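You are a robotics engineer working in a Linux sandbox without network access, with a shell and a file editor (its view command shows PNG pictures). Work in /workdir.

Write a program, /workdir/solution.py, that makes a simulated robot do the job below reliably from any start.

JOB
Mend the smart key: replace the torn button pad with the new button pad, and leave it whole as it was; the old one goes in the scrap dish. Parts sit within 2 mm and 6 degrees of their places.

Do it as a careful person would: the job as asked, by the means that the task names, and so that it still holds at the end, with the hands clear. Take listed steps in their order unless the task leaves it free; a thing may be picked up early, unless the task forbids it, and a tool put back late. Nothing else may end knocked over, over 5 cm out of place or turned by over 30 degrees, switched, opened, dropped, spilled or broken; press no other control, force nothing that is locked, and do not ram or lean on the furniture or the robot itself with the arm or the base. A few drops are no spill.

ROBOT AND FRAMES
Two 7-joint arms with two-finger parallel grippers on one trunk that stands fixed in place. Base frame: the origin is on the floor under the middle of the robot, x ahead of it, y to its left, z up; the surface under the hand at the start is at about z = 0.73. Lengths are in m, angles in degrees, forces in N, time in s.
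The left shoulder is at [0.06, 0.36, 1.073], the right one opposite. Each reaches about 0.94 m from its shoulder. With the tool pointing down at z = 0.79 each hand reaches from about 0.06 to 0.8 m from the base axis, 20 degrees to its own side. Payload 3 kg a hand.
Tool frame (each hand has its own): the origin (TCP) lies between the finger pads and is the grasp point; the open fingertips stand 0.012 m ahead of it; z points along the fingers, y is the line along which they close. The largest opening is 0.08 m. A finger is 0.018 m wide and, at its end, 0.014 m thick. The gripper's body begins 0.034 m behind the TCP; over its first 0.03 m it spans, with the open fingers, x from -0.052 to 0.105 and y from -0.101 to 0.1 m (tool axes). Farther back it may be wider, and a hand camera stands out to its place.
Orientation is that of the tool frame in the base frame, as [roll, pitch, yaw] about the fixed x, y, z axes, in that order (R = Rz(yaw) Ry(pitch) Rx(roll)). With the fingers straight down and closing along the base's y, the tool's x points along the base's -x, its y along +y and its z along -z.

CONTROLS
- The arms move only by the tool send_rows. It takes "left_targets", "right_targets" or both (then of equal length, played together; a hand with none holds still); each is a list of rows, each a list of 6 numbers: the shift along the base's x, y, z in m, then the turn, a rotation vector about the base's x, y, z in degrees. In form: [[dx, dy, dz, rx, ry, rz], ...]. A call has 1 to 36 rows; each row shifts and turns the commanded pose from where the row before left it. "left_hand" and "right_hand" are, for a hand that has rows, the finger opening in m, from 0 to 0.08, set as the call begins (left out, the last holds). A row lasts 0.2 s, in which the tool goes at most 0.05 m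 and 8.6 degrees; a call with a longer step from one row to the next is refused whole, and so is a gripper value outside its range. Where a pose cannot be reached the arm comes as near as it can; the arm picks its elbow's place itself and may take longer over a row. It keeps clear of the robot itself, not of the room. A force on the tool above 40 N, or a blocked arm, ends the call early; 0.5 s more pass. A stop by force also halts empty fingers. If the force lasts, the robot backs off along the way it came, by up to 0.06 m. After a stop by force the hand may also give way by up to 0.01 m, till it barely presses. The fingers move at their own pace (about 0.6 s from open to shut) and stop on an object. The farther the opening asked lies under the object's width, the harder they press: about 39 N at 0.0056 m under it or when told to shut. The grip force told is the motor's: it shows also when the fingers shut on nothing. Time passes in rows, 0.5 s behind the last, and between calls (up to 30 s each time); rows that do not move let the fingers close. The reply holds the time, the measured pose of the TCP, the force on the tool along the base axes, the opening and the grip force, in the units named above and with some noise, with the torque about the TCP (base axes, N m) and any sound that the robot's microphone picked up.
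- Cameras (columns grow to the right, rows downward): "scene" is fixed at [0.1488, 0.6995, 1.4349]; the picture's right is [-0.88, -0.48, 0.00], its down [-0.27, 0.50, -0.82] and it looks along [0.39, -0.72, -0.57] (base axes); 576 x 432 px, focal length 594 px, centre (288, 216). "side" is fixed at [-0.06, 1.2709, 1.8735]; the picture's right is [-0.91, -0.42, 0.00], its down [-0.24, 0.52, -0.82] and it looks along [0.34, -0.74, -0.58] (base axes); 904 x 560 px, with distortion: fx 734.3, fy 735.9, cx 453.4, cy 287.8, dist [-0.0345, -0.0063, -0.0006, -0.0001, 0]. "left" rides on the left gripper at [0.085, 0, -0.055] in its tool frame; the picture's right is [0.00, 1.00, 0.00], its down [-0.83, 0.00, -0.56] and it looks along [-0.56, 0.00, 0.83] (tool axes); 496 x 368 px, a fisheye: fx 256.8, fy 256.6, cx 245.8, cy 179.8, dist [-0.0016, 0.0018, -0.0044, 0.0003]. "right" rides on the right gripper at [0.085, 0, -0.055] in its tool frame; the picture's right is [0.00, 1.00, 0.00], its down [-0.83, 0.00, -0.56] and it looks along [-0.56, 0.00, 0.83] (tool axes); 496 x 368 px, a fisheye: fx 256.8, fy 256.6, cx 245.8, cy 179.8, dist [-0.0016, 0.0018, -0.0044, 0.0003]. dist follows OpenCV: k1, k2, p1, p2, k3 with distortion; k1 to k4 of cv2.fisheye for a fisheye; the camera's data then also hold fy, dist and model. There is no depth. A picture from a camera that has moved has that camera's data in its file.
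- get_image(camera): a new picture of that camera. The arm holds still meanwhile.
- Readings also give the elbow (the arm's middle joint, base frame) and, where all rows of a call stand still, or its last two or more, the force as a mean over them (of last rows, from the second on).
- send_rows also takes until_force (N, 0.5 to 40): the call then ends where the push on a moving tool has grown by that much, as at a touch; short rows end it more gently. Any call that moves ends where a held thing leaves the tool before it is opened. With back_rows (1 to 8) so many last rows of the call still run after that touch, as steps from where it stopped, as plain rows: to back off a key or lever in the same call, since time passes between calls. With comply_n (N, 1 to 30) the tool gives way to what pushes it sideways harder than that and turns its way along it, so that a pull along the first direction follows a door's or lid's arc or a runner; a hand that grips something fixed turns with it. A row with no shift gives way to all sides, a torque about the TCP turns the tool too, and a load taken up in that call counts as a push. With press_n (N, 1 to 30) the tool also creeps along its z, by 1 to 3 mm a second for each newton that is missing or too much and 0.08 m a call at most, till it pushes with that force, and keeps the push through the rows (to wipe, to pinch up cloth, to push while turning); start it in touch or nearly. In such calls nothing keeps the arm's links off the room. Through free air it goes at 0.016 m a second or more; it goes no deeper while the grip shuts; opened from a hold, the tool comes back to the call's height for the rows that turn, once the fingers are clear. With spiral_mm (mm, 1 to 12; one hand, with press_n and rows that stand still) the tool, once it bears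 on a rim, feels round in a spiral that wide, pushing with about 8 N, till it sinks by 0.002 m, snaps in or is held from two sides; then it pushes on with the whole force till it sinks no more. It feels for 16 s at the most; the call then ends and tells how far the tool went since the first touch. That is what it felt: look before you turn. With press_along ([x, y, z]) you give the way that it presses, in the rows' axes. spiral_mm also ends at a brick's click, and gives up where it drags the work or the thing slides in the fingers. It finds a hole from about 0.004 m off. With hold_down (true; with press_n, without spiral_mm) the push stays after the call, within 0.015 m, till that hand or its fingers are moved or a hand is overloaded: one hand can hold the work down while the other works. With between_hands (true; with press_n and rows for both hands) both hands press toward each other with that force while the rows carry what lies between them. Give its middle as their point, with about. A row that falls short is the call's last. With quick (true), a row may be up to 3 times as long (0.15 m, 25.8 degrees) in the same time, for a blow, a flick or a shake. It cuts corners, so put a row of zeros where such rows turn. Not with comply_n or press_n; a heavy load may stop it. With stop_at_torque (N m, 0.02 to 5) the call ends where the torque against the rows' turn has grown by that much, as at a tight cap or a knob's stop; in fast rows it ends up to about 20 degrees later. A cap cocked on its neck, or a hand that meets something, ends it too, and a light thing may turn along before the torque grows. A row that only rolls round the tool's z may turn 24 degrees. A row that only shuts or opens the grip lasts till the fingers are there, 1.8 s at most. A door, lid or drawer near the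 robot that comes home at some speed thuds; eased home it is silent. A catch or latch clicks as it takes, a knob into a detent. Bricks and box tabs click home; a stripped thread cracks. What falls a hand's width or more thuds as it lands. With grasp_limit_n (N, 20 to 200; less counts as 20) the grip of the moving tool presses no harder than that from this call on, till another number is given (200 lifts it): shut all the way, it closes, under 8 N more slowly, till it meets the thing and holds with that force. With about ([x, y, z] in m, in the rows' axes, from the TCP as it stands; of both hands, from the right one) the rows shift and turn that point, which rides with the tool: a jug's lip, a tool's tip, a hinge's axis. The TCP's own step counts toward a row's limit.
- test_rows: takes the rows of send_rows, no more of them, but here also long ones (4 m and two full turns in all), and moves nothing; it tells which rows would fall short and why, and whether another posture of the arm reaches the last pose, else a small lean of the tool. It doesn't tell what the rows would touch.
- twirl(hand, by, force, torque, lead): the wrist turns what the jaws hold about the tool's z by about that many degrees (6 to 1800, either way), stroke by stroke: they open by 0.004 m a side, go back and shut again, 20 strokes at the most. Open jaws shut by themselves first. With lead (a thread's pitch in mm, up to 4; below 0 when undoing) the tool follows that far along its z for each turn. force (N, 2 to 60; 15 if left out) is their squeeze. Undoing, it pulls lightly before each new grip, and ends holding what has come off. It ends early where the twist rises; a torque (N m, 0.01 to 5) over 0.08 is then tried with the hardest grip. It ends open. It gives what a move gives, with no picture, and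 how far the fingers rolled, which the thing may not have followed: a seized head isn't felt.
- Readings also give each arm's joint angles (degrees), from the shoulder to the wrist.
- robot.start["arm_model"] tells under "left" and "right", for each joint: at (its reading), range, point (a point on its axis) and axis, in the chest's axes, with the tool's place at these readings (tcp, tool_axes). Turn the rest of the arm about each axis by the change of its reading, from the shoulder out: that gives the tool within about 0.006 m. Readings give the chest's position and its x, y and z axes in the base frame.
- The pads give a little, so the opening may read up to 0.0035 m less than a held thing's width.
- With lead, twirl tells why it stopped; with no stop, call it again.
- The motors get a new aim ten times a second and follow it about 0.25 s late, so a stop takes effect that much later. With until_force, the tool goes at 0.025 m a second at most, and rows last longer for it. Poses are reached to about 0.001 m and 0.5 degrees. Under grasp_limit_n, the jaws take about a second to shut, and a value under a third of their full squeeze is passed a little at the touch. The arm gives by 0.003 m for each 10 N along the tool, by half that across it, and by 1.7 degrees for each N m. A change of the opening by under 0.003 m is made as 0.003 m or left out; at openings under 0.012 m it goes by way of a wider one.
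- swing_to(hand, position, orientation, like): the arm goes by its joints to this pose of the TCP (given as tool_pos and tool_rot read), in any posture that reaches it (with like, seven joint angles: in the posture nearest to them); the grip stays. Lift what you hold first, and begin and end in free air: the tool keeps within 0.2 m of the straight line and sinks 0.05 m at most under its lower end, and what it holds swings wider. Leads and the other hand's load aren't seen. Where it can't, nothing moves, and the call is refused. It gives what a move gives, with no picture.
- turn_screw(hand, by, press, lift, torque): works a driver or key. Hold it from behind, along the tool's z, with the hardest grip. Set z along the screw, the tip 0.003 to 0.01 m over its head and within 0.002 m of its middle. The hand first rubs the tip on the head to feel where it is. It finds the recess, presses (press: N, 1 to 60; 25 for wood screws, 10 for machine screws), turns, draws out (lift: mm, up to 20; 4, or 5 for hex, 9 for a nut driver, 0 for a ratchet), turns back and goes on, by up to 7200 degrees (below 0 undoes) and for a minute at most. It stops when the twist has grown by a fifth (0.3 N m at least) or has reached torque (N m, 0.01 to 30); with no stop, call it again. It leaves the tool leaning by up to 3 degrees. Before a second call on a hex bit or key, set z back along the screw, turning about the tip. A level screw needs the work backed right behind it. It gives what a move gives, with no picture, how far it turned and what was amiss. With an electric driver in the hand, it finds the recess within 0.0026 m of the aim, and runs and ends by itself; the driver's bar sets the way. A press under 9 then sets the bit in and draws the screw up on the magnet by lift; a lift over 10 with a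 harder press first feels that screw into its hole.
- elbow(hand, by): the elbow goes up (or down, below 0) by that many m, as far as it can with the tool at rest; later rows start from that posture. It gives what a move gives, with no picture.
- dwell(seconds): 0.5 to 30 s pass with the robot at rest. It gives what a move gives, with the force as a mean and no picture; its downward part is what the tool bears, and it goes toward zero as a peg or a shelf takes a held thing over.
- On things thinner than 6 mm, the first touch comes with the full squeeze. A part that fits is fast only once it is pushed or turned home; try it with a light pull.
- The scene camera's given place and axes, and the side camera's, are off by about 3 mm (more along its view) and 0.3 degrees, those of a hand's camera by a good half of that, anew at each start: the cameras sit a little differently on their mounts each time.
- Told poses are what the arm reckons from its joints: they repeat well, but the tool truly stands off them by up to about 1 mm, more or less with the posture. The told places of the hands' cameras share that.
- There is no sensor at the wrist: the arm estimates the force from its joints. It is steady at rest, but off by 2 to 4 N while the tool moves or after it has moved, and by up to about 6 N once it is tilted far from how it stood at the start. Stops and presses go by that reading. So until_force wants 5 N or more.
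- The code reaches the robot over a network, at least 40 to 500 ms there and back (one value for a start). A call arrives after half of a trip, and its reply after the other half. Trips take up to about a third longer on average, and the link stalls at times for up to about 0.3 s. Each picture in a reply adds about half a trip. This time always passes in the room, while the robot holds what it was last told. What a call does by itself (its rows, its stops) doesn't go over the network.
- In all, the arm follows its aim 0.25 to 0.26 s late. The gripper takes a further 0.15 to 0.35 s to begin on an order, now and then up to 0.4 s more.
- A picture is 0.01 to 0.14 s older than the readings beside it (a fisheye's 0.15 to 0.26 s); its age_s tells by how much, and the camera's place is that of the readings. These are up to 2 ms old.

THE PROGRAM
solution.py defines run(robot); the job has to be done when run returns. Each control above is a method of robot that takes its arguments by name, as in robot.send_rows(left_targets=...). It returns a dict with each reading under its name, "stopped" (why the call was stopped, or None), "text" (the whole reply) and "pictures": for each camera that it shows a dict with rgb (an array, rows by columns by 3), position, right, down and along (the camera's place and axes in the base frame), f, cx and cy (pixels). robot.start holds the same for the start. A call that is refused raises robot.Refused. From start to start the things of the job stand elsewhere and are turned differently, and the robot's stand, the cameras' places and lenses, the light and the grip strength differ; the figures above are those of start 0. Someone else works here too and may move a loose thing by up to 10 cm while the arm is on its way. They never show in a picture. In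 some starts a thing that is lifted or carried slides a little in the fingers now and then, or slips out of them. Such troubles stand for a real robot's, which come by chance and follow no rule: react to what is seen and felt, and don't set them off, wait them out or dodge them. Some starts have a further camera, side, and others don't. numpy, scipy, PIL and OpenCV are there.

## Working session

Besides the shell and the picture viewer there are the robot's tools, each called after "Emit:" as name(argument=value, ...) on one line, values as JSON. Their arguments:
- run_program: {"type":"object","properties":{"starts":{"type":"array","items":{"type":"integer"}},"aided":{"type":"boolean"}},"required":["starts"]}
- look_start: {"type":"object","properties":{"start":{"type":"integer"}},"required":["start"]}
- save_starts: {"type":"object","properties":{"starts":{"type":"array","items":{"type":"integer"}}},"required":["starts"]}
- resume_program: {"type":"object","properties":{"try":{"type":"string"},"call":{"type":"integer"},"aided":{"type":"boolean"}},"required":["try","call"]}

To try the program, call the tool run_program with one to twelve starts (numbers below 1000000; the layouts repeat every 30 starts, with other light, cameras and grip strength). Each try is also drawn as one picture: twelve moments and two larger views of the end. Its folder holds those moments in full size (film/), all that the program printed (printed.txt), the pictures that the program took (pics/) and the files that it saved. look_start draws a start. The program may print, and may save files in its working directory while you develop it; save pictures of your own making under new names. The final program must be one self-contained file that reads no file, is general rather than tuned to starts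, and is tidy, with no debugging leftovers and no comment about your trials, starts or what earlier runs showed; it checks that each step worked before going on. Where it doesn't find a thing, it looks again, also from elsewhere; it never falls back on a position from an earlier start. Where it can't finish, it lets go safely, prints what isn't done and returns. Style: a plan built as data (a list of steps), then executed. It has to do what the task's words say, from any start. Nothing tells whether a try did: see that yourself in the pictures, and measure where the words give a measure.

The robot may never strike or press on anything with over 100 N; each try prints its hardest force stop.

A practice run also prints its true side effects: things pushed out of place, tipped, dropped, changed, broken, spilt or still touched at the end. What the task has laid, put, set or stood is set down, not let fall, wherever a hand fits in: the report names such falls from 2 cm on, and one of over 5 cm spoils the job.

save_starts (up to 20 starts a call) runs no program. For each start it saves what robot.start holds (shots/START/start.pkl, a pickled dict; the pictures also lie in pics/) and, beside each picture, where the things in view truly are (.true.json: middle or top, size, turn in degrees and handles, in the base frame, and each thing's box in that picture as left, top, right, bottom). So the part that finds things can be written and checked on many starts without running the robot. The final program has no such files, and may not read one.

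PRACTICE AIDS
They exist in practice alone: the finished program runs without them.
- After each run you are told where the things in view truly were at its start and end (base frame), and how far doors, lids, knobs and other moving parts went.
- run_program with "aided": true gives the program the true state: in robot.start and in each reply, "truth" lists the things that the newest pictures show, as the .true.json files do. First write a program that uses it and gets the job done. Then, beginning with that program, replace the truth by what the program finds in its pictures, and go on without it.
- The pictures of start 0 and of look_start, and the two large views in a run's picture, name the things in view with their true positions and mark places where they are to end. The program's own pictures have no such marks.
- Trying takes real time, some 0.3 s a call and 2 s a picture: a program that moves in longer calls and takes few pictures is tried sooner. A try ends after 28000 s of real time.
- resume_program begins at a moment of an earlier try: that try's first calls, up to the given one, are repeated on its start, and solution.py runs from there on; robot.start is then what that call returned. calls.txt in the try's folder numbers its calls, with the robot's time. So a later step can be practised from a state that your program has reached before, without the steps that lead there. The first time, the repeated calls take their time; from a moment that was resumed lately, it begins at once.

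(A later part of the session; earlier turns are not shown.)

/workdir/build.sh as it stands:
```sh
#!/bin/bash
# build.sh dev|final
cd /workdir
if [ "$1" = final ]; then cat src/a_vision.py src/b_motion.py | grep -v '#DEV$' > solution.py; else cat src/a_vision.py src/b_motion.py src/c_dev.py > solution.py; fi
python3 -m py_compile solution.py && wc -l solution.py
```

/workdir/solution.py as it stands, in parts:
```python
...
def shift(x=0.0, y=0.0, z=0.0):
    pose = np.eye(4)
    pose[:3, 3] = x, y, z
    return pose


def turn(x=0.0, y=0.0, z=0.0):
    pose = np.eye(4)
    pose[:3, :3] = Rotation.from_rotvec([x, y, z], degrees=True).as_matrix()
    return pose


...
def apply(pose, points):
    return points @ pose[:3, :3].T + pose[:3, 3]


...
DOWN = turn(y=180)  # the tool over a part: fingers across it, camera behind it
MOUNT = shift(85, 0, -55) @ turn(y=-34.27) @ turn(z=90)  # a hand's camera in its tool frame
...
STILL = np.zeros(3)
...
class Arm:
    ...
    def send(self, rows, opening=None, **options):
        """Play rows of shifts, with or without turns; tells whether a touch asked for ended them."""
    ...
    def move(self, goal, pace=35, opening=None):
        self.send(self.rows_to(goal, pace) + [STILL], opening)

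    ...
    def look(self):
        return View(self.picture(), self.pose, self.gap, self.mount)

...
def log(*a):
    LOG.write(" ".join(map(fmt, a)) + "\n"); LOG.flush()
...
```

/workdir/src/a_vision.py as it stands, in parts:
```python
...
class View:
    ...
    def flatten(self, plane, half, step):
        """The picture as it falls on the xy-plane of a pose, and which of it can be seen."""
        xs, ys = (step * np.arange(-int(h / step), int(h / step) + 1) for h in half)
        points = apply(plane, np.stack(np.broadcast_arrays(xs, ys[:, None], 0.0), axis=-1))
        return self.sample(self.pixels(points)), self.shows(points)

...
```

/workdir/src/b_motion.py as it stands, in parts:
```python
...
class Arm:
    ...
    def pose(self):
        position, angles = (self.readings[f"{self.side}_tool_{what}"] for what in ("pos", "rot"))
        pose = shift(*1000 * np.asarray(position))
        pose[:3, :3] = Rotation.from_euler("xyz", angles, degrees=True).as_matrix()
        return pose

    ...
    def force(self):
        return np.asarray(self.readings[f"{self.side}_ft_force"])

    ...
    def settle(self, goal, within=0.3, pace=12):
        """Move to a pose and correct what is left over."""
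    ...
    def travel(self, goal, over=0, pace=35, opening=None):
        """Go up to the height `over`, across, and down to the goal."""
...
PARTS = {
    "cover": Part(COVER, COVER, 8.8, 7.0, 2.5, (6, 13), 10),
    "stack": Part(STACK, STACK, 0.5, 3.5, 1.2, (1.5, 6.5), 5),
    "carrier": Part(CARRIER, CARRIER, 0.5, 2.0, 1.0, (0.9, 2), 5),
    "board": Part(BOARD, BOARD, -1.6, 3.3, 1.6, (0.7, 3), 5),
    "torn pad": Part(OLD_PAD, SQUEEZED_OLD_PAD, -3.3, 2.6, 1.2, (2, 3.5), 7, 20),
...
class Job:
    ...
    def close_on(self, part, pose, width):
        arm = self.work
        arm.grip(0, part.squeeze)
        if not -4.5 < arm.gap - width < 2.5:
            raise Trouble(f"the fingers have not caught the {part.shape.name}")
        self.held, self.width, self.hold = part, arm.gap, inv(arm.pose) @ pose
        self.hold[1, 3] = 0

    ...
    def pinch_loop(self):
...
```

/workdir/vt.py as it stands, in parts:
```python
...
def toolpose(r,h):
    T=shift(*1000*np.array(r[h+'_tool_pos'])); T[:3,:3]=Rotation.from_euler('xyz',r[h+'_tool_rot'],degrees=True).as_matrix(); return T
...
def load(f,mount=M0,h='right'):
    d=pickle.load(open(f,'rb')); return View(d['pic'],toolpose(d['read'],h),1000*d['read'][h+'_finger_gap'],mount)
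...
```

```bash
cd /workdir && cat > src/x_pull.py <<'EOF'

def pull_exp(self, PUSH=24, HIGH=2.5, TILT=25, AHEAD=0, DOWNP=0.3):
    work, aide = self.work, self.aide
    key = self.places["key"] = shift(465.1, -60.0, 770.1) @ turn(z=89.7)
    self.shell = key @ shift(z=-PARTS["cover"].seat)
    grasp = key @ shift(AHEAD, 0, HIGH) @ turn(y=-TILT) @ DOWN
    work.travel(shift(z=35) @ grasp, self.clear, opening=52)
    work.settle(grasp, within=0.4)
    self.pinch_loop()
    f0 = aide.force.copy()
    log("X work idle", work.force)
    way = key[:3, :3] @ (-1, 0, -DOWNP)
    for _ in range(10):
        aide.push(2 * way)
        push = (aide.force - f0) @ key[:3, 0]
        log("X push", push, aide.force - f0, apply(inv(key), aide.pose[:3, 3]), work.force)
        if push > PUSH: break
    w0 = work.force.copy()
    self.close_on(PARTS["cover"], key, 42)
    start = work.pose[2, 3]
    log("X grip", work.gap, work.pose[:3, 3], work.force - w0)
    for k in range(16):
        work.push((0, 0, 1))
        log("X pull", k + 1, work.pose[2, 3] - start, work.force - w0, aide.force - f0, apply(inv(key), aide.pose[:3, 3]), self.latched)
        if not self.latched or work.pose[2, 3] - start > 3: break
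    work.robot.get_image(camera="scene")
PLAN = [("exp", pull_exp)]
TRIES = 1
EOF
./build.sh dev; cat src/x_pull.py >> solution.py; grep -n "sounds" src/b_motion.py | head; grep -h "^pull" runs/03[01]*/log.txt runs/02[789]*/log.txt | grep False | cut -c1-100
```

```text
1176 solution.py
42:        self.readings.update(reply, sounds=f"{self.readings['sounds']} {reply.get('heard') or ''}".strip())
177:        readings = dict(robot.start, sounds="")
200:        """Whether the cover's catches hold, going by the last of their sounds."""
201:        sounds = self.work.readings["sounds"]
202:        return sounds.rfind("snap") >= sounds.rfind("pop")
pull 3.80 [0.5, -0.4, 0.3] [-4.3, 12.7, 8.5] False
pull 3.90 [0.6, 1.6, 0.6] [-1.3, 8.6, 7.5] False
pull 3.20 [0.6, 1.0, -0.1] [-1.0, 9.1, 9.6] False
pull 3.60 [0.6, -0.7, -1.2] [-4.1, 7.5, 8.7] False
pull 1.90 [1.4, -0.6, 0.0] [-1.8, 5.5, 6.1] False
pull 1.60 [0.9, -0.1, -0.1] [-1.1, 5.1, 5.2] False
pull 4.20 [0.1, 0.0, -0.2] [-6.6, 7.7, 7.6] False
pull 2.10 [0.7, -0.5, 0.5] [0.1, 6.7, 7.7] False
pull 2.00 [2.4, -1.3, -0.7] [-2.9, 8.9, 4.9] False
pull 4.80 [-0.5, -0.5, -0.4] [-2.6, 6.5, 7.8] False
pull 4.40 [-0.2, 0.8, -0.3] [-1.2, 8.3, 4.5] False
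pull 3.70 [1.1, 0.5, 0.8] [-4.9, 10.0, 10.9] False
pull 3.90 [0.1, -0.2, -0.2] [-3.6, 9.3, 7.1] False
pull 4.50 [0.3, 0.2, 0.3] [-2.8, 10.7, 8.1] False
pull 2.00 [1.7, -0.9, 0.8] [-1.2, 6.4, 3.7] False
pull 1.60 [0.5, 0.3, -0.3] [-1.4, 6.9, 6.0] False
pull 2.30 [2.1, -0.5, -0.1] [-4.0, 5.4, 6.7] False
pull 2.40 [0.2, -0.3, 0.0] [-3.2, 7.6, 6.9] False
pull 4.10 [0.0, -0.1, 1.0] [-1.5, 8.7, 7.7] False
pull 2.00 [-0.5, -0.7, 1.0] [-1.1, 8.7, 5.5] False
pull 3.70 [1.3, 0.1, 1.1] [-2.5, 9.8, 5.7] False
pull 3.40 [-1.1, 1.3, -0.3] [-2.1, 13.1, 4.6] False
pull 1.80 [0.8, -0.1, -0.6] [2.6, 10.0, 9.6] False
pull 2.10 [0.6, 0.0, -0.9] [-0.7, 6.7, 6.3] False
pull 2.30 [0.6, 0.3, -1.9] [-3.3, 6.1, 6.6] False
pull 3.60 [0.0, 0.5, -0.5] [-4.1, 11.1, 8.4] False
pull 3.40 [0.0, -0.2, -1.3] [-3.3, 6.8, 9.4] False
pull 3.90 [-0.2, -0.2, -1.5] [-3.2, 9.5, 10.5] False
pull 3.90 [0.1, 0.0, -0.6] [-1.2, 7.8, 7.8] False
pull 3.30 [-0.2, 0.2, -0.2] [-4.5, 6.2, 9.6] False
pull 3.70 [0.4, 1.4, -0.3] [-2.5, 6.3, 8.9] False
pull 3.30 [1.1, -1.2, 0.7] [-2.4, 9.8, 8.7] False
pull 3.80 [0.2, 1.3, -1.0] [-2.2, 8.2, 9.4] False
pull 3.70 [-1.0, -1.4, -0.9] [-2.4, 9.9, 5.7] False
pull 4.50 [0.7, -0.4, -1.0] [-1.0, 9.4, 6.0] False
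pull 2.00 [0.0, 0.4, -0.6] [-1.4, 6.2, 3.3] False
pull 2.40 [0.4, -0.7, -0.4] [-3.2, 5.7, 6.7] False
pull 4.30 [-1.0, -0.2, -1.5] [-1.1, 9.0, 9.2] False
pull 4.20 [-0.5, 0.3, 0.0] [-2.7, 10.6, 10.7] False
pull 3.40 [0.3, 0.6, -0.1] [-3.4, 8.9, 7.8] False
```

Emit:
resume_program(try="031_start40", call=19, aided=true)

```text
start 40: the program ran to its end; ended at 80 s after 26 calls; force stops 0; side effects: sk shell is still touched; sk cover is still touched; picture: runs/032_start40/film.png
truly, at the start (base frame, m): new button pad middle [0.33, -0.104, 0.747], turned -55.0 degrees; smart key cover middle [0.465, -0.06, 0.763], turned -90.0 degrees; scrap top [0.554, -0.085, 0.734], turned -81.0 degrees; polishing cloth middle [0.507, 0.303, 0.755], its own corners [[0.464, 0.278, 0.748], [0.518, 0.205, 0.733], [0.56, 0.301, 0.733], [0.444, 0.416, 0.733]], 22% lying open; open plastic bag middle [0.8, -0.245, 0.789]; smart key leaflet middle [0.804, 0.06, 0.863], turned -88.0 degrees; scrap dish middle [0.554, -0.085, 0.74], turned -81.0 degrees; smart key shell middle [0.465, -0.053, 0.757], turned -90.0 degrees; small plastic bag middle [0.808, -0.352, 0.744]; small plastic bag middle [0.813, -0.435, 0.744]; pad rest middle [0.33, -0.104, 0.738], turned -55.0 degrees; yellow screwdriver middle [0.795, -0.558, 0.75], turned 92.0 degrees
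truly, at the end (base frame, m): new button pad middle [0.33, -0.104, 0.747], turned -55.0 degrees; smart key cover middle [0.464, -0.06, 0.763], turned -91.0 degrees; scrap top [0.554, -0.085, 0.734], turned -81.0 degrees; smart key shell middle [0.466, -0.054, 0.757], turned -91.0 degrees; scrap dish middle [0.554, -0.085, 0.74], turned -81.0 degrees; pad rest middle [0.33, -0.104, 0.738], turned -55.0 degrees; polishing cloth middle [0.507, 0.303, 0.755], its own corners [[0.464, 0.278, 0.748], [0.518, 0.205, 0.733], [0.56, 0.301, 0.733], [0.444, 0.416, 0.733]], 22% lying open; smart key leaflet middle [0.804, 0.06, 0.863], turned -88.0 degrees; open plastic bag middle [0.8, -0.245, 0.789]
The key is mended.
```

```bash
cd /workdir && grep -E "^X|pop|!!" runs/032_start40/log.txt | cut -c1-170
```

```text
X work idle [0.0, 0.3, 0.4]
X push 3.00 [0.1, 3.0, 0.2] [57.7, 0.2, -5.8] [0.0, 0.2, 0.4]
X push 6.20 [-0.9, 6.2, 3.1] [57.7, 0.2, -5.8] [0.0, 0.3, 0.4]
X push 12.09 [-2.6, 12.1, 6.5] [57.7, -0.2, -5.8] [-0.1, 0.3, 0.4]
X push 14.69 [-2.7, 14.7, 6.9] [57.6, -0.3, -5.8] [0.0, 0.2, 0.5]
X push 19.87 [-6.2, 19.9, 10.6] [57.5, -0.4, -5.9] [0.0, 0.3, 0.5]
X push 20.57 [-6.0, 20.6, 9.8] [56.5, -0.5, -6.2] [0.0, 0.3, 0.3]
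X push 25.66 [-7.5, 25.7, 14.1] [56.5, -0.5, -6.3] [0.1, 0.2, 0.4]
      #24 r n8 [465.0, -59.7, 773.3] F [1.60 -0.40 0.60] g 41.5/26  pop
X grip 41.50 [465.0, -59.7, 773.3] [1.5, -0.6, 0.2]
X pull 1 0.00 [1.6, -0.6, 0.2] [-7.3, 25.4, 14.2] [56.5, -0.5, -6.3] False
```

```bash
cd /workdir && sed -i 's/PUSH=24, HIGH=2.5/PUSH=18, HIGH=4.5/' src/x_pull.py && ./build.sh dev; cat src/x_pull.py >> solution.py
```

```text
1176 solution.py
```

Emit:
resume_program(try="031_start40", call=19, aided=true)

```text
start 40: the program ran to its end; ended at 73 s after 21 calls; force stops 0; side effects: sk shell is still touched; sk cover is still touched; picture: runs/033_start40/film.png
truly, at the start (base frame, m): new button pad middle [0.33, -0.104, 0.747], turned -55.0 degrees; smart key cover middle [0.465, -0.06, 0.763], turned -90.0 degrees; scrap top [0.554, -0.085, 0.734], turned -81.0 degrees; polishing cloth middle [0.507, 0.303, 0.755], its own corners [[0.464, 0.278, 0.748], [0.518, 0.205, 0.733], [0.56, 0.301, 0.733], [0.444, 0.416, 0.733]], 22% lying open; open plastic bag middle [0.8, -0.245, 0.789]; smart key leaflet middle [0.804, 0.06, 0.863], turned -88.0 degrees; scrap dish middle [0.554, -0.085, 0.74], turned -81.0 degrees; smart key shell middle [0.465, -0.053, 0.757], turned -90.0 degrees; small plastic bag middle [0.808, -0.352, 0.744]; small plastic bag middle [0.813, -0.435, 0.744]; pad rest middle [0.33, -0.104, 0.738], turned -55.0 degrees; yellow screwdriver middle [0.795, -0.558, 0.75], turned 92.0 degrees
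truly, at the end (base frame, m): new button pad middle [0.33, -0.104, 0.747], turned -55.0 degrees; smart key cover middle [0.465, -0.061, 0.764], turned -91.0 degrees; scrap top [0.554, -0.085, 0.734], turned -81.0 degrees; smart key shell middle [0.465, -0.054, 0.757], turned -91.0 degrees; scrap dish middle [0.554, -0.085, 0.74], turned -81.0 degrees; pad rest middle [0.33, -0.104, 0.738], turned -55.0 degrees; polishing cloth middle [0.507, 0.303, 0.755], its own corners [[0.464, 0.278, 0.748], [0.518, 0.205, 0.733], [0.56, 0.301, 0.733], [0.444, 0.416, 0.733]], 22% lying open; smart key leaflet middle [0.804, 0.06, 0.863], turned -88.0 degrees; open plastic bag middle [0.8, -0.245, 0.789]
The key is mended.
```

```bash
cd /workdir && grep -E "^X|pop|!!" runs/033_start40/log.txt | cut -c1-170
```

```text
X work idle [0.0, 0.6, -0.7]
X push 2.80 [-0.7, 2.8, 3.2] [57.6, -0.2, -6.2] [0.0, 0.6, -0.8]
X push 5.89 [-1.5, 5.9, 3.8] [57.6, -0.2, -6.2] [-0.1, 0.6, -0.7]
X push 11.69 [-2.1, 11.7, 7.2] [57.5, -0.6, -6.2] [-0.1, 0.6, -0.7]
X push 14.38 [-3.0, 14.4, 7.7] [57.5, -0.7, -6.2] [0.0, 0.6, -0.7]
X push 19.47 [-6.6, 19.5, 11.4] [57.4, -0.7, -6.2] [0.0, 0.5, -0.7]
      #19 r n8 [465.1, -59.3, 776.3] F [0.80 0.60 2.20] g 41.5/26  pop
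X grip 41.50 [465.1, -59.3, 776.3] [0.8, 0.1, 2.9]
X pull 1 0.00 [1.0, 0.0, 2.9] [-6.1, 18.9, 11.1] [57.4, -0.8, -6.2] False
```

```bash
cd /workdir && for d in runs/02[6789]*/ runs/03[01]*/; do echo "$(basename $d) $(grep -m1 -B3 ' pop' $d/log.txt | grep -E '#[0-9]+ r' | sed -E 's/.*#([0-9]+) r (n[0-9]+) \[[^ ]+ [^ ]+ ([0-9.]+)\] F \[([^]]*)\].*\/([0-9]+)(.*)/\2 z\3 F[\4] g\5 \6/' | tr '\n' '|')"; done | cut -c1-170
```

```text
026_start11 n8 z772.9 F[2.50 1.30 0.10] g28   pop|
026_start12 n4 z771.8 F[2.40 -0.60 -4.40] g23   |n4 z775.3 F[1.50 0.10 -1.20] g23   pop|
026_start13 
026_start14 n8 z773.1 F[1.00 -1.90 0.80] g42   |n4 z773.3 F[1.40 -2.70 -5.40] g42   |
027_start11 n8 z772.7 F[1.60 1.70 0.90] g28   pop|
027_start12 n8 z771.5 F[1.90 -1.00 -1.00] g23   |n4 z773.8 F[1.50 -0.70 -0.90] g23   pop|
027_start13 n8 z773.5 F[1.60 -0.80 -1.60] g29   |n4 z773.6 F[2.20 -1.40 -7.50] g29   |
027_start14 n8 z773.0 F[0.40 -2.00 1.70] g42   pop|
027_start15 n8 z773.4 F[-1.00 -0.80 -0.90] g25   |n4 z773.6 F[-0.50 -1.60 -6.90] g25   |
027_start16 n8 z772.9 F[-0.40 -1.40 -1.60] g36   |n4 z773.1 F[0.20 -1.90 -7.30] g35   |
027_start17 n8 z772.7 F[-0.20 -0.90 2.00] g35   pop|
027_start18 n8 z773.7 F[-0.40 1.20 2.20] g26   pop|
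027_start19 n8 z773.0 F[0.70 -0.30 -0.10] g24   pop|
027_start20 n4 z773.5 F[3.30 -2.30 -2.10] g28   |n4 z776.9 F[2.10 -0.50 -0.10] g28   pop|
028_start21 n4 z773.4 F[0.60 -0.70 -1.80] g38   |n4 z776.6 F[0.20 0.10 -0.20] g38   pop|
028_start22 n8 z773.2 F[0.20 -0.40 1.20] g40   |n4 z773.2 F[0.70 -1.20 -5.40] g40   |
028_start23 n8 z773.9 F[1.80 -1.00 -0.40] g42   |n4 z774.0 F[2.30 -1.40 -6.60] g43   |
028_start24 n8 z772.8 F[0.50 -0.50 3.20] g36   |n4 z773.0 F[1.60 -1.30 -5.80] g35   |
028_start25 n8 z773.2 F[0.60 -1.40 1.10] g29   |n4 z773.3 F[1.10 -2.00 -4.80] g29   |
028_start26 n8 z772.9 F[-0.10 0.10 3.00] g31   |n4 z773.0 F[1.10 -0.40 -5.70] g30   |
028_start27 n8 z773.6 F[1.30 -2.50 1.30] g25   |n4 z773.7 F[2.20 -3.00 -4.70] g24   |
028_start28 n8 z773.4 F[-0.50 3.10 0.00] g26   |n4 z773.5 F[0.20 2.90 -5.60] g26   |
028_start29 n8 z773.1 F[1.60 0.60 -0.30] g25   |n4 z773.2 F[1.70 0.30 -6.50] g25   |
029_start0 n8 z773.6 F[0.50 -1.10 0.90] g39   pop|
029_start24 n8 z773.0 F[-0.60 -0.90 0.10] g35   pop|
029_start26 n8 z772.7 F[3.60 -0.70 1.20] g31   |n4 z772.8 F[3.80 -1.40 -4.50] g30   |
029_start27 n4 z773.7 F[2.20 -2.50 -1.00] g25   |n4 z777.8 F[1.50 -1.70 1.80] g26   pop|
029_start4 n8 z772.8 F[1.60 0.20 1.80] g42   |n4 z772.9 F[2.10 -0.60 -4.50] g42   |
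030_start1 n8 z773.6 F[-0.10 -0.70 -0.90] g36   |n4 z773.7 F[0.60 -1.40 -7.40] g37   |
030_start2 n8 z773.4 F[-1.30 -0.20 -0.60] g30   |n4 z773.5 F[-0.70 -0.70 -6.20] g31   |
030_start3 n8 z772.7 F[2.30 -1.40 1.50] g27   |n4 z772.8 F[2.80 -2.00 -4.40] g27   |
030_start5 n8 z773.5 F[-1.00 2.10 0.90] g24   |n4 z773.6 F[-0.40 1.60 -5.40] g24   |
030_start6 n8 z773.7 F[0.10 -2.30 -1.50] g32   pop|
031_start37 n8 z773.9 F[0.40 -1.10 -0.30] g34   pop|
031_start38 n8 z773.0 F[-0.40 0.50 -0.10] g30   |n4 z773.1 F[0.40 0.10 -5.90] g30   |
031_start39 n8 z772.9 F[-0.70 -1.20 -0.50] g33   |n4 z774.9 F[-0.60 -1.10 -0.20] g33   pop|
031_start40 
031_start41 n8 z773.2 F[1.30 -0.30 -0.20] g36   pop|
031_start42 n8 z772.4 F[2.50 0.80 -0.30] g39   |n4 z772.5 F[3.00 -0.10 -6.70] g39   |
031_start43 n8 z772.6 F[0.90 -2.00 0.50] g30   |n4 z772.7 F[1.40 -2.60 -5.30] g30   |
031_start44 n8 z772.9 F[3.40 2.80 0.10] g37   |n4 z773.0 F[1.70 0.10 -5.90] g37   |
031_start45 n8 z772.7 F[0.80 0.50 1.20] g31   |n4 z772.8 F[1.20 -0.10 -4.90] g31   |
031_start46 n8 z772.8 F[0.60 -1.80 0.20] g35   |n4 z772.9 F[1.10 -2.30 -5.70] g35   |
031_start47 n8 z772.7 F[1.40 -0.90 -1.20] g25   pop|
031_start48 n8 z772.9 F[0.90 -0.70 1.10] g29   pop|
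```

```bash
cd /workdir && sed -i 's/PUSH=18, HIGH=4.5/PUSH=22, HIGH=4/; s/    self.close_on(PARTS\["cover"\], key, 42)/    work.grip(45); log("X near", work.gap, work.pose[:3, 3]); work.grip(35)/' src/x_pull.py && ./build.sh dev; cat src/x_pull.py >> solution.py
```

```text
1176 solution.py
```

Emit:
resume_program(try="031_start40", call=19, aided=true)

```text
start 40: the program ran to its end; ended at 96 s after 37 calls; force stops 0; side effects: sk shell is still touched; sk cover is still touched; picture: runs/034_start40/film.png
truly, at the start (base frame, m): new button pad middle [0.33, -0.104, 0.747], turned -55.0 degrees; smart key cover middle [0.465, -0.06, 0.763], turned -90.0 degrees; scrap top [0.554, -0.085, 0.734], turned -81.0 degrees; polishing cloth middle [0.507, 0.303, 0.755], its own corners [[0.464, 0.278, 0.748], [0.518, 0.205, 0.733], [0.56, 0.301, 0.733], [0.444, 0.416, 0.733]], 22% lying open; open plastic bag middle [0.8, -0.245, 0.789]; smart key leaflet middle [0.804, 0.06, 0.863], turned -88.0 degrees; scrap dish middle [0.554, -0.085, 0.74], turned -81.0 degrees; smart key shell middle [0.465, -0.053, 0.757], turned -90.0 degrees; small plastic bag middle [0.808, -0.352, 0.744]; small plastic bag middle [0.813, -0.435, 0.744]; pad rest middle [0.33, -0.104, 0.738], turned -55.0 degrees; yellow screwdriver middle [0.795, -0.558, 0.75], turned 92.0 degrees
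truly, at the end (base frame, m): new button pad middle [0.33, -0.104, 0.747], turned -55.0 degrees; smart key cover middle [0.465, -0.063, 0.769], turned -91.0 degrees; scrap top [0.554, -0.085, 0.734], turned -81.0 degrees; smart key shell middle [0.465, -0.057, 0.762], turned -91.0 degrees; scrap dish middle [0.554, -0.085, 0.74], turned -81.0 degrees; pad rest middle [0.33, -0.104, 0.738], turned -55.0 degrees; polishing cloth middle [0.507, 0.303, 0.755], its own corners [[0.464, 0.278, 0.748], [0.518, 0.205, 0.733], [0.56, 0.301, 0.733], [0.444, 0.416, 0.733]], 22% lying open; smart key leaflet middle [0.804, 0.06, 0.863], turned -88.0 degrees; open plastic bag middle [0.8, -0.245, 0.789]
The key is mended.
```

```bash
cd /workdir && grep -E "^X|pop|!!" runs/034_start40/log.txt | cut -c1-170
```

```text
X work idle [0.7, 0.0, 0.3]
X push 2.80 [-0.1, 2.8, 0.1] [57.9, 0.0, -6.0] [0.7, 0.0, 0.3]
X push 7.99 [-2.4, 8.0, 3.8] [57.8, -0.3, -6.0] [0.7, 0.0, 0.3]
X push 11.49 [-1.9, 11.5, 4.1] [57.8, -0.3, -6.0] [0.7, 0.1, 0.3]
X push 14.68 [-3.1, 14.7, 7.0] [57.7, -0.3, -6.0] [0.7, 0.0, 0.3]
X push 19.57 [-6.1, 19.6, 10.5] [57.6, -0.3, -6.0] [0.7, 0.0, 0.3]
X push 22.26 [-6.8, 22.3, 11.2] [56.7, -0.5, -6.4] [0.7, 0.0, 0.3]
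X near 45.00 [464.8, -60.4, 774.5]
X grip 41.70 [466.0, -59.9, 774.8] [3.0, -0.5, 1.9]
X pull 1 0.00 [4.1, 1.2, -0.1] [-6.6, 22.0, 11.4] [56.7, -0.5, -6.4] True
X pull 2 0.00 [4.5, 1.3, -2.1] [-7.2, 22.0, 11.5] [56.7, -0.5, -6.4] True
X pull 3 0.10 [4.8, 1.3, -4.9] [-7.0, 22.3, 11.6] [56.7, -0.6, -6.5] True
X pull 4 0.20 [3.3, -0.2, -6.8] [-6.8, 22.3, 11.4] [56.7, -0.6, -6.5] True
X pull 5 0.30 [3.9, 0.2, -9.4] [-6.7, 22.3, 11.2] [56.6, -0.6, -6.4] True
X pull 6 0.90 [6.3, 2.3, -12.2] [-7.0, 22.2, 11.9] [56.5, -0.7, -6.3] True
X pull 7 1.30 [4.4, 0.9, -12.0] [-6.9, 22.1, 11.7] [56.5, -0.7, -6.3] True
X pull 8 1.70 [4.9, 1.1, -14.3] [-7.0, 22.1, 11.8] [56.5, -0.7, -6.2] True
X pull 9 3.30 [3.5, 0.2, -9.0] [-10.0, 23.6, 22.0] [55.7, -0.81, -5.9] True
```

```bash
cd /workdir && ls runs/034_start40/film runs/034_start40/pics; python3 -c "
import cv2,numpy as np
a=cv2.imread('start0/pics/000_side.png'); b=cv2.imread('start0/pics/000_scene.png')
print(a.shape,b.shape)
cv2.imwrite('v/a.png',np.vstack([cv2.resize(a,(1200,743)),]))
"
```

```text
runs/034_start40/film:
00_35s.png
01_41s.png
02_49s.png
03_55s.png
04_60s.png
05_67s.png
06_73s.png
07_79s.png
08_84s.png
09_91s.png
10_96s.png
11_96s.png

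runs/034_start40/pics:
026_right.json
026_right.png
072_scene.json
072_scene.png
(560, 904, 3) (432, 576, 3)
```

View /workdir/runs/034_start40/film.png

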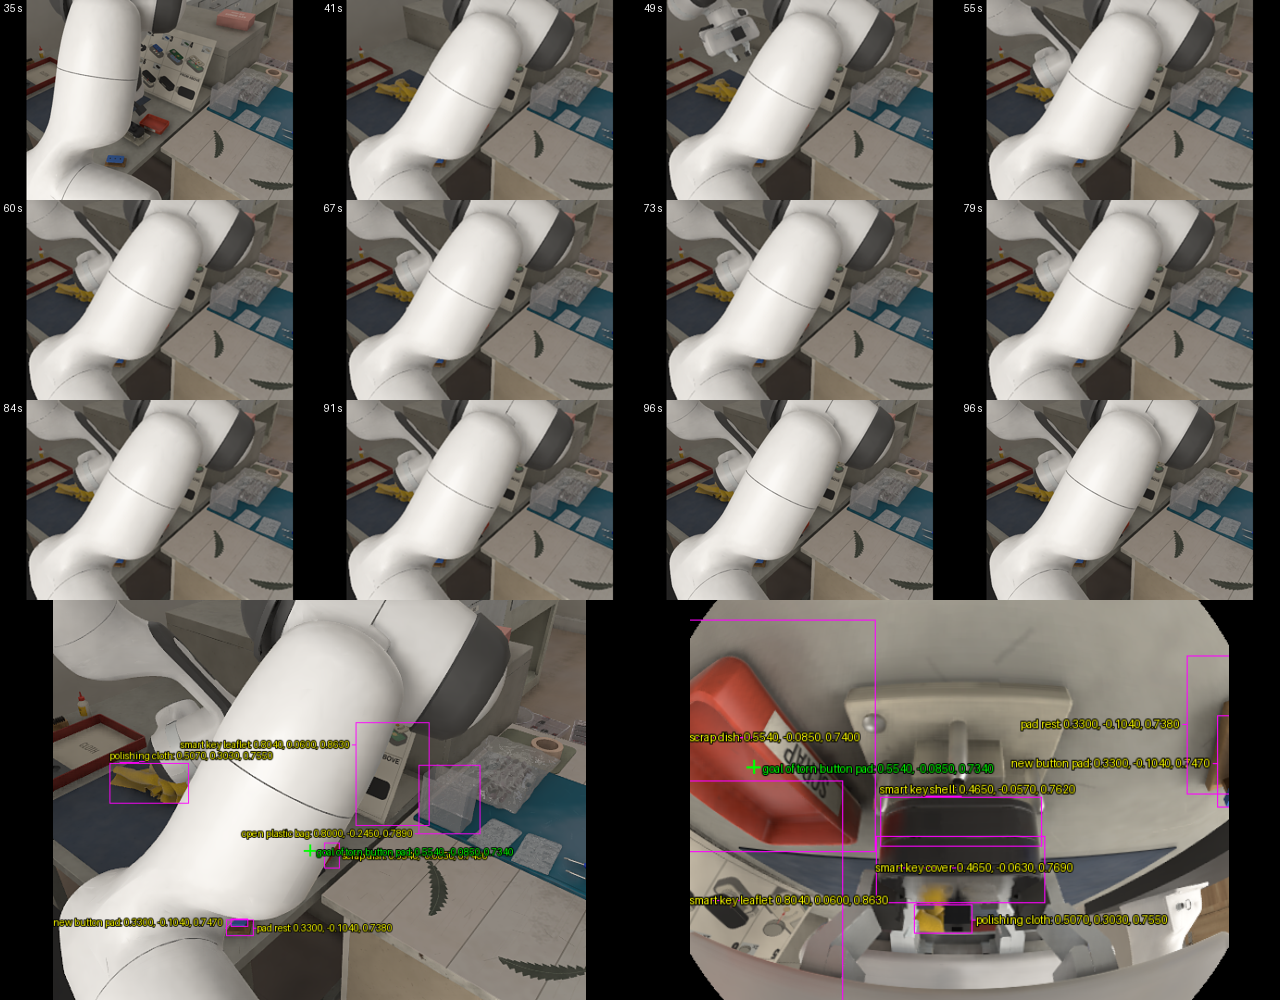

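```bash
cd /workdir && python3 -c "
import cv2,numpy as np,glob
ims=[]
for s in (0,1,2,3,4,5):
    for c in ('side','scene'):
        f=f'shots/{s}/pics/000_{c}.png'
        a=cv2.imread(f)
        if a is None: continue
        import json,pickle
        j=json.load(open(f.replace('.png','.json'))); st=pickle.load(open(f'shots/{s}/start.pkl','rb'))
        for h in ('left','right'):
            p=np.array(st[h+'_tool_pos'])+(0,0,0.06)-j['position']; z=p@j['along']; u=int(j['cx']+j['f']*(p@j['right'])/z); v=int(j['cy']+j['f']*(p@j['down'])/z); r=int(j['f']*0.16/z)
            if r<u<a.shape[1]-r and r<v<a.shape[0]-r: ims.append(cv2.resize(a[v-r:v+r,u-r:u+r],(330,330),interpolation=cv2.INTER_CUBIC))
ims=(ims+[0*ims[0]]*12)[:12]
cv2.imwrite('v/a.png',np.vstack([np.hstack(ims[i:i+4]) for i in (0,4,8)]))
"
```

```text
(no output)
```

View /workdir/v/a.png

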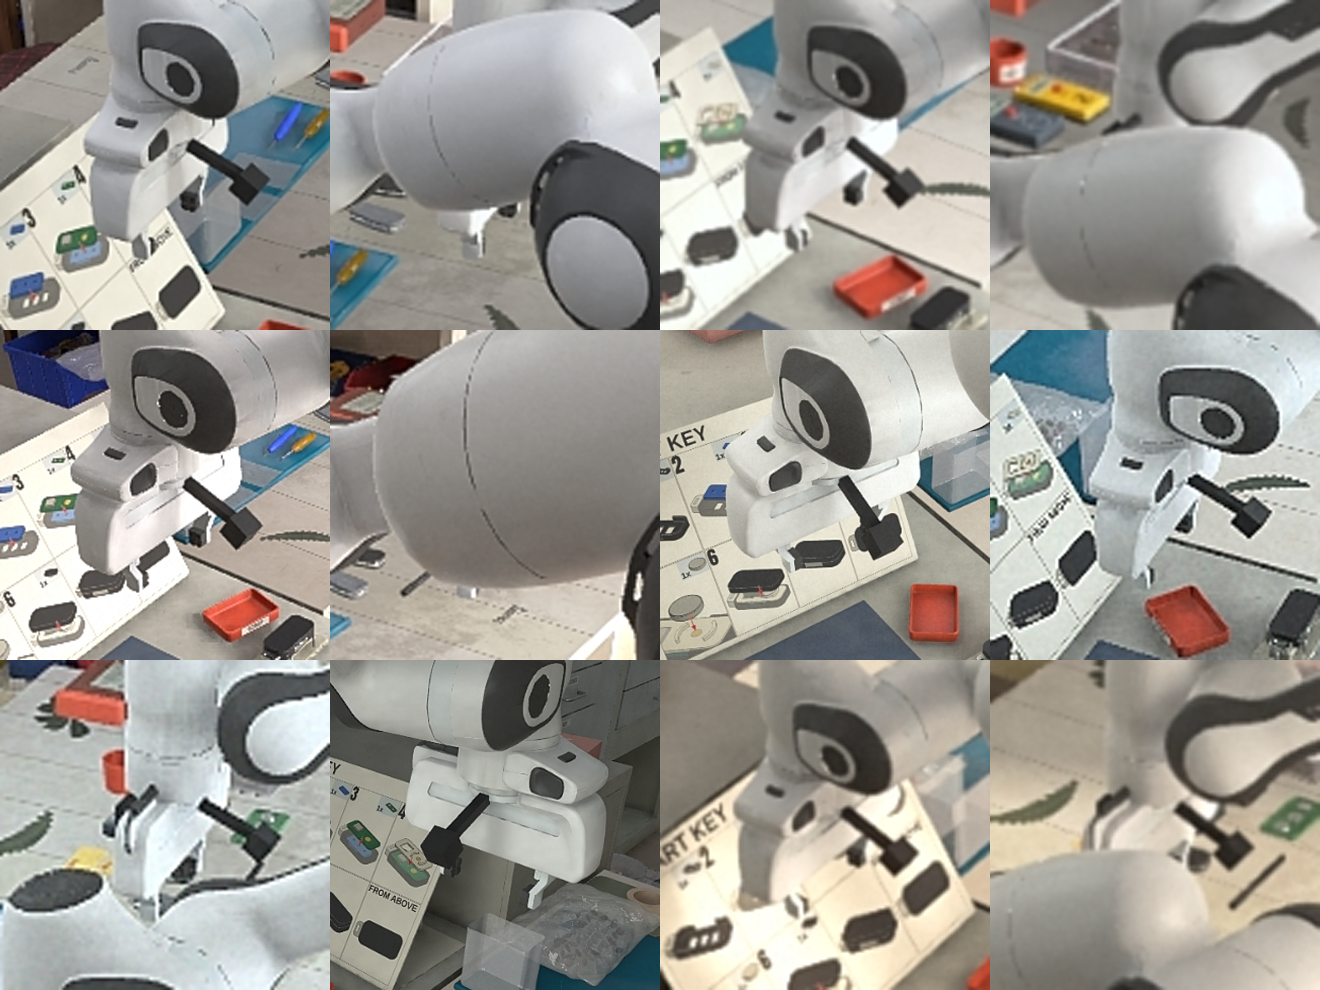

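```bash
cd /workdir && cat > src/x_prof.py <<'EOF'

def prof(self):
    work, aide = self.work, self.aide
    work.travel(shift(470, -80, 1000) @ DOWN, opening=42)
    cam = shift(470, 200, 1060) @ turn(x=90)
    base = shift(470, 190, 1060) @ turn(x=-90) @ DOWN @ turn(y=20)
    eye = (base @ MOUNT)[:3, 3]
    aide.move(shift(470 - eye[0], 0, 0) @ base, opening=80)
    aide.send([STILL] * 2)
    aide.look()
PLAN = [("exp", prof)]
TRIES = 1
EOF
./build.sh dev; cat src/x_prof.py >> solution.py
```

```text
1176 solution.py
```

Emit:
resume_program(try="031_start40", call=19, aided=true)

```text
start 40: the program crashed; ended at 47 s after 5 calls; force stops 0; side effects: none; picture: runs/035_start40/film.png
truly, at the start (base frame, m): new button pad middle [0.33, -0.104, 0.747], turned -55.0 degrees; smart key cover middle [0.465, -0.06, 0.763], turned -90.0 degrees; scrap top [0.554, -0.085, 0.734], turned -81.0 degrees; polishing cloth middle [0.507, 0.303, 0.755], its own corners [[0.464, 0.278, 0.748], [0.518, 0.205, 0.733], [0.56, 0.301, 0.733], [0.444, 0.416, 0.733]], 22% lying open; open plastic bag middle [0.8, -0.245, 0.789]; smart key leaflet middle [0.804, 0.06, 0.863], turned -88.0 degrees; scrap dish middle [0.554, -0.085, 0.74], turned -81.0 degrees; smart key shell middle [0.465, -0.053, 0.757], turned -90.0 degrees; small plastic bag middle [0.808, -0.352, 0.744]; small plastic bag middle [0.813, -0.435, 0.744]; pad rest middle [0.33, -0.104, 0.738], turned -55.0 degrees; yellow screwdriver middle [0.795, -0.558, 0.75], turned 92.0 degrees
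truly, at the end (base frame, m): new button pad middle [0.33, -0.104, 0.747], turned -55.0 degrees; smart key cover middle [0.465, -0.06, 0.763], turned -90.0 degrees; scrap top [0.554, -0.085, 0.734], turned -81.0 degrees; smart key shell middle [0.465, -0.053, 0.757], turned -90.0 degrees; scrap dish middle [0.554, -0.085, 0.74], turned -81.0 degrees; pad rest middle [0.33, -0.104, 0.738], turned -55.0 degrees; polishing cloth middle [0.507, 0.303, 0.755], its own corners [[0.464, 0.278, 0.748], [0.518, 0.205, 0.733], [0.56, 0.301, 0.733], [0.444, 0.416, 0.733]], 22% lying open; smart key leaflet middle [0.804, 0.06, 0.863], turned -88.0 degrees; open plastic bag middle [0.8, -0.245, 0.789]
Traceback (most recent call last):
  File "solution.py", line 1123, in run
    if not carry_out(job, *step):
           ~~~~~~~~~^^^^^^^^^^^^
  File "solution.py", line 1109, in carry_out
    step(job, *arguments)
    ~~~~^^^^^^^^^^^^^^^^^
  File "solution.py", line 1186, in prof
    aide.look()
    ~~~~~~~~~^^
  File "solution.py", line 458, in look
    return View(self.picture(), self.pose, self.gap, self.mount)
  File "solution.py", line 170, in __init__
    self.camera = tool @ mount
                  ~~~~~^~~~~~~
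ValueError: matmul: Input operand 1 does not have enough dimensions (has 0, gufunc core with signature (n?,k),(k,m?)->(n?,m?) requires 1)
```

```bash
cd /workdir && cat runs/035_start40/log.txt | cut -c1-150; python3 - <<'EOF'
exec(open('vt.py').read())
f=sorted(glob.glob('runs/035_start40/p*.pkl'))[0]
d=pickle.load(open(f,'rb')); v=load(f,MOUNT,'left'); T=toolpose(d['read'],'right')
print(apply(inv(T),v.eye))
ims=[]
for y in (0,):
    flat,_=v.flatten(T@shift(0,y,-80)@turn(x=90),(130,120),0.3)
    im=flat.astype('uint8').copy()
    for x in range(-120,130,20):
        u=int((x+130)/0.3); cv2.line(im,(u,0),(u,800),(255,0,0) if x==0 else (0,200,255),1); cv2.putText(im,str(x),(u+2,12),0,0.4,(255,255,0))
    for z in range(-200,40,20):
        u=int((z+80+120)/0.3); cv2.line(im,(0,u),(900,u),(255,0,0) if z==0 else (0,200,255),1); cv2.putText(im,str(z),(2,u-2),0,0.4,(255,255,0))
    ims.append(im)
cv2.imwrite('v/a.png',np.hstack(ims)[...,::-1])
EOF
```

```text
== exp
      #1 r n7 [464.8, -9.3, 1000.4] F [0.70 0.80 0.20] g 60.0/0  
      #2 r n14 [470.4, -80.0, 1000.2] F [-0.50 0.20 -0.90] g 42.0/0  
      #3 l n15 [531.7, 189.2, 1059.1] F [-1.60 0.70 0.60] g 80.0/0  
      #4 l n2 [531.7, 189.5, 1059.1] F [-1.20 0.20 0.70] g 80.0/0  
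   #5 pic left t47 new pad[330, -104, 747, -55, 0] cover[465, -60, 763, -90, 0] shell[465, -53, 757, -90, 0] scrap dish[554, -85, 740, -81, 0] pad res
[  0.09 350.36 -59.72]
```

View /workdir/v/a.png

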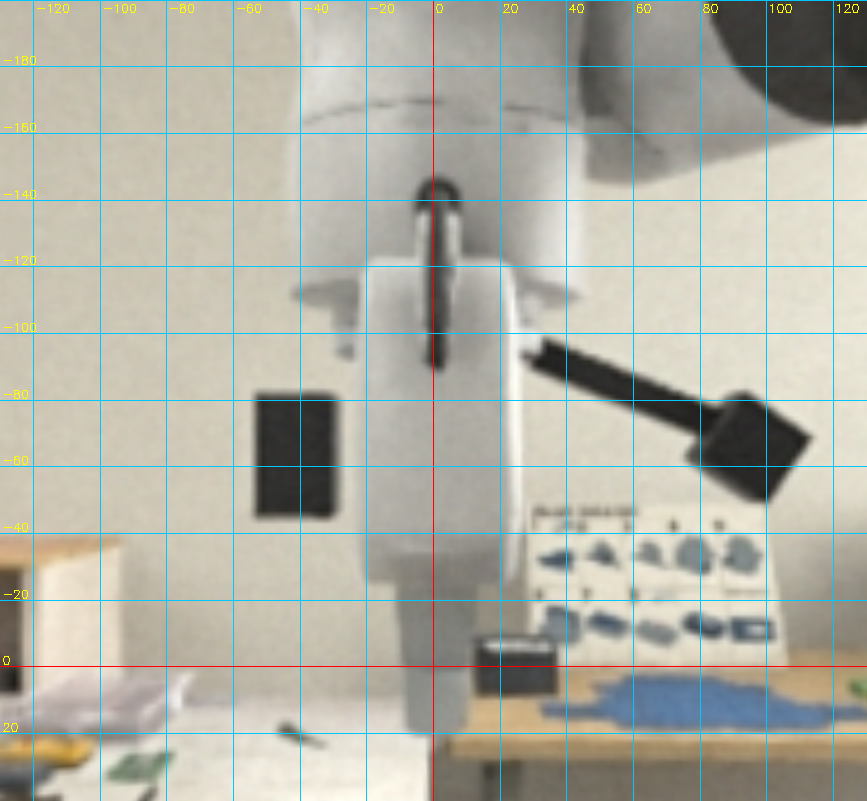

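```bash
cd /workdir && sed -i 's/PUSH=22, HIGH=4, TILT=25, AHEAD=0/PUSH=18, HIGH=3, TILT=30, AHEAD=16/' src/x_pull.py && sed -i 's/work.robot.get_image(camera="scene")/work.picture(); aide.picture()/' src/x_pull.py && ./build.sh dev; cat src/x_pull.py >> solution.py
```

```text
1176 solution.py
```

Emit:
resume_program(try="031_start40", call=19, aided=true)

```text
start 40: the program ran to its end; ended at 81 s after 27 calls; force stops 0; side effects: sk shell is still touched; sk cover is still touched; picture: runs/036_start40/film.png
truly, at the start (base frame, m): new button pad middle [0.33, -0.104, 0.747], turned -55.0 degrees; smart key cover middle [0.465, -0.06, 0.763], turned -90.0 degrees; scrap top [0.554, -0.085, 0.734], turned -81.0 degrees; polishing cloth middle [0.507, 0.303, 0.755], its own corners [[0.464, 0.278, 0.748], [0.518, 0.205, 0.733], [0.56, 0.301, 0.733], [0.444, 0.416, 0.733]], 22% lying open; open plastic bag middle [0.8, -0.245, 0.789]; smart key leaflet middle [0.804, 0.06, 0.863], turned -88.0 degrees; scrap dish middle [0.554, -0.085, 0.74], turned -81.0 degrees; smart key shell middle [0.465, -0.053, 0.757], turned -90.0 degrees; small plastic bag middle [0.808, -0.352, 0.744]; small plastic bag middle [0.813, -0.435, 0.744]; pad rest middle [0.33, -0.104, 0.738], turned -55.0 degrees; yellow screwdriver middle [0.795, -0.558, 0.75], turned 92.0 degrees
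truly, at the end (base frame, m): new button pad middle [0.33, -0.104, 0.747], turned -55.0 degrees; smart key cover middle [0.465, -0.061, 0.763], turned -91.0 degrees; scrap top [0.554, -0.085, 0.734], turned -81.0 degrees; smart key shell middle [0.465, -0.054, 0.757], turned -91.0 degrees; scrap dish middle [0.554, -0.085, 0.74], turned -81.0 degrees; pad rest middle [0.33, -0.104, 0.738], turned -55.0 degrees; polishing cloth middle [0.507, 0.303, 0.755], its own corners [[0.464, 0.278, 0.748], [0.518, 0.205, 0.733], [0.56, 0.301, 0.733], [0.444, 0.416, 0.733]], 22% lying open; smart key leaflet middle [0.804, 0.06, 0.863], turned -88.0 degrees; open plastic bag middle [0.8, -0.245, 0.789]
The key is mended.
```

```bash
cd /workdir && grep -E "^X|pop|!!" runs/036_start40/log.txt | cut -c1-170
```

```text
X work idle [0.8, -0.4, -0.4]
X push 3.20 [0.2, 3.2, 1.1] [57.7, -0.6, -5.0] [0.8, -0.5, -0.4]
X push 7.30 [-0.7, 7.3, 4.1] [57.7, -0.7, -5.0] [0.7, -0.4, -0.3]
X push 11.88 [-3.2, 11.9, 5.1] [57.7, -0.8, -5.0] [0.7, -0.3, -0.3]
X push 14.98 [-4.0, 15.0, 8.0] [57.6, -0.8, -5.0] [0.7, -0.4, -0.3]
X push 17.38 [-4.3, 17.4, 8.7] [57.0, -0.6, -5.3] [0.7, -0.4, -0.3]
X push 20.76 [-6.8, 20.8, 11.5] [56.5, -0.7, -5.7] [0.8, -0.4, -0.3]
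X near 45.00 [464.8, -43.3, 773.6]
      #24 r n5 [466.0, -43.6, 774.2] F [4.10 -1.00 -0.40] g 41.8/23  pop
X grip 41.80 [466.0, -43.6, 774.2] [3.3, -0.6, -0.1]
X pull 1 0.10 [3.1, 1.4, -0.1] [-6.4, 20.2, 11.5] [56.2, -0.81, -5.9] False
```

```bash
cd /workdir && sed -i 's/PUSH=18, HIGH=3, TILT=30, AHEAD=16/PUSH=18, HIGH=-1.5, TILT=30, AHEAD=16/; s/if not self.latched or work.pose/if work.pose/; s/work.grip(35)/work.grip(0)/' src/x_pull.py && ./build.sh dev; cat src/x_pull.py >> solution.py
```

```text
1176 solution.py
```

Emit:
resume_program(try="031_start40", call=19, aided=true)

```text
start 40: the program ran to its end; ended at 85 s after 28 calls; force stops 0; side effects: sk shell is still touched; sk cover is still touched; picture: runs/037_start40/film.png
truly, at the start (base frame, m): new button pad middle [0.33, -0.104, 0.747], turned -55.0 degrees; smart key cover middle [0.465, -0.06, 0.763], turned -90.0 degrees; scrap top [0.554, -0.085, 0.734], turned -81.0 degrees; polishing cloth middle [0.507, 0.303, 0.755], its own corners [[0.464, 0.278, 0.748], [0.518, 0.205, 0.733], [0.56, 0.301, 0.733], [0.444, 0.416, 0.733]], 22% lying open; open plastic bag middle [0.8, -0.245, 0.789]; smart key leaflet middle [0.804, 0.06, 0.863], turned -88.0 degrees; scrap dish middle [0.554, -0.085, 0.74], turned -81.0 degrees; smart key shell middle [0.465, -0.053, 0.757], turned -90.0 degrees; small plastic bag middle [0.808, -0.352, 0.744]; small plastic bag middle [0.813, -0.435, 0.744]; pad rest middle [0.33, -0.104, 0.738], turned -55.0 degrees; yellow screwdriver middle [0.795, -0.558, 0.75], turned 92.0 degrees
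truly, at the end (base frame, m): new button pad middle [0.33, -0.104, 0.747], turned -55.0 degrees; cell carrier middle [0.465, -0.061, 0.764], turned -91.0 degrees; large coin cell middle [0.465, -0.075, 0.767], turned -91.0 degrees; smart key cover middle [0.465, -0.061, 0.771], turned -91.0 degrees; scrap top [0.554, -0.085, 0.734], turned -81.0 degrees; smart key shell middle [0.465, -0.054, 0.758], turned -91.0 degrees; scrap dish middle [0.554, -0.085, 0.74], turned -81.0 degrees; pad rest middle [0.33, -0.104, 0.738], turned -55.0 degrees; polishing cloth middle [0.507, 0.303, 0.755], its own corners [[0.464, 0.278, 0.748], [0.518, 0.205, 0.733], [0.56, 0.301, 0.733], [0.444, 0.416, 0.733]], 22% lying open; smart key leaflet middle [0.804, 0.06, 0.863], turned -88.0 degrees; open plastic bag middle [0.8, -0.245, 0.789]
The key is mended.
```

```bash
cd /workdir && grep -E "^X|pop|!!" runs/037_start40/log.txt | cut -c1-170
```

```text
X work idle [-0.1, -0.1, -0.8]
X push 3.50 [-0.2, 3.5, 0.4] [58.0, 0.0, -6.2] [0.0, -0.1, -0.8]
X push 7.00 [-0.8, 7.0, 3.3] [58.0, -0.4, -6.3] [0.0, -0.1, -0.8]
X push 12.49 [-2.2, 12.5, 6.7] [57.9, -0.5, -6.3] [0.0, 0.0, -0.8]
X push 15.18 [-3.1, 15.2, 7.3] [57.8, -0.5, -6.2] [0.0, -0.1, -0.8]
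X push 20.07 [-6.4, 20.1, 10.9] [57.8, -0.6, -6.3] [0.0, -0.1, -0.8]
X near 45.10 [464.9, -43.5, 769.1]
      #17 r n8 [466.0, -43.5, 769.2] F [3.50 0.10 -0.90] g 41.8/26  pop
X grip 41.80 [466.0, -43.5, 769.2] [3.5, 0.2, -0.1]
X pull 1 0.10 [3.2, 1.8, -2.3] [-5.5, 17.9, 9.6] [56.8, -0.6, -6.6] False
X pull 2 0.50 [4.6, 0.5, -4.5] [-5.5, 18.1, 9.6] [56.8, -0.6, -6.6] True
X pull 3 0.50 [3.9, 2.3, -5.3] [-5.5, 18.1, 9.7] [56.8, -0.6, -6.6] True
X pull 4 0.70 [4.4, 2.6, -7.7] [-5.5, 18.0, 9.6] [56.8, -0.6, -6.6] True
X pull 5 0.70 [5.0, 3.1, -10.7] [-5.7, 18.2, 9.8] [56.8, -0.6, -6.6] True
X pull 6 1.00 [5.6, 3.1, -12.7] [-6.0, 18.1, 10.5] [56.8, -0.6, -6.4] True
X pull 7 1.50 [6.0, 2.5, -14.7] [-5.8, 17.7, 11.6] [56.9, -0.7, -5.8] True
X pull 8 2.00 [6.9, 1.7, -15.2] [-6.6, 18.1, 12.9] [56.8, -0.7, -5.4] True
      #26 r n4 [466.0, -44.0, 775.2] F [5.20 0.30 -9.30] g 41.8/25  pop
X pull 9 6.00 [5.2, 0.4, -8.5] [-5.3, 17.5, 10.4] [56.7, -0.7, -6.2] False
```

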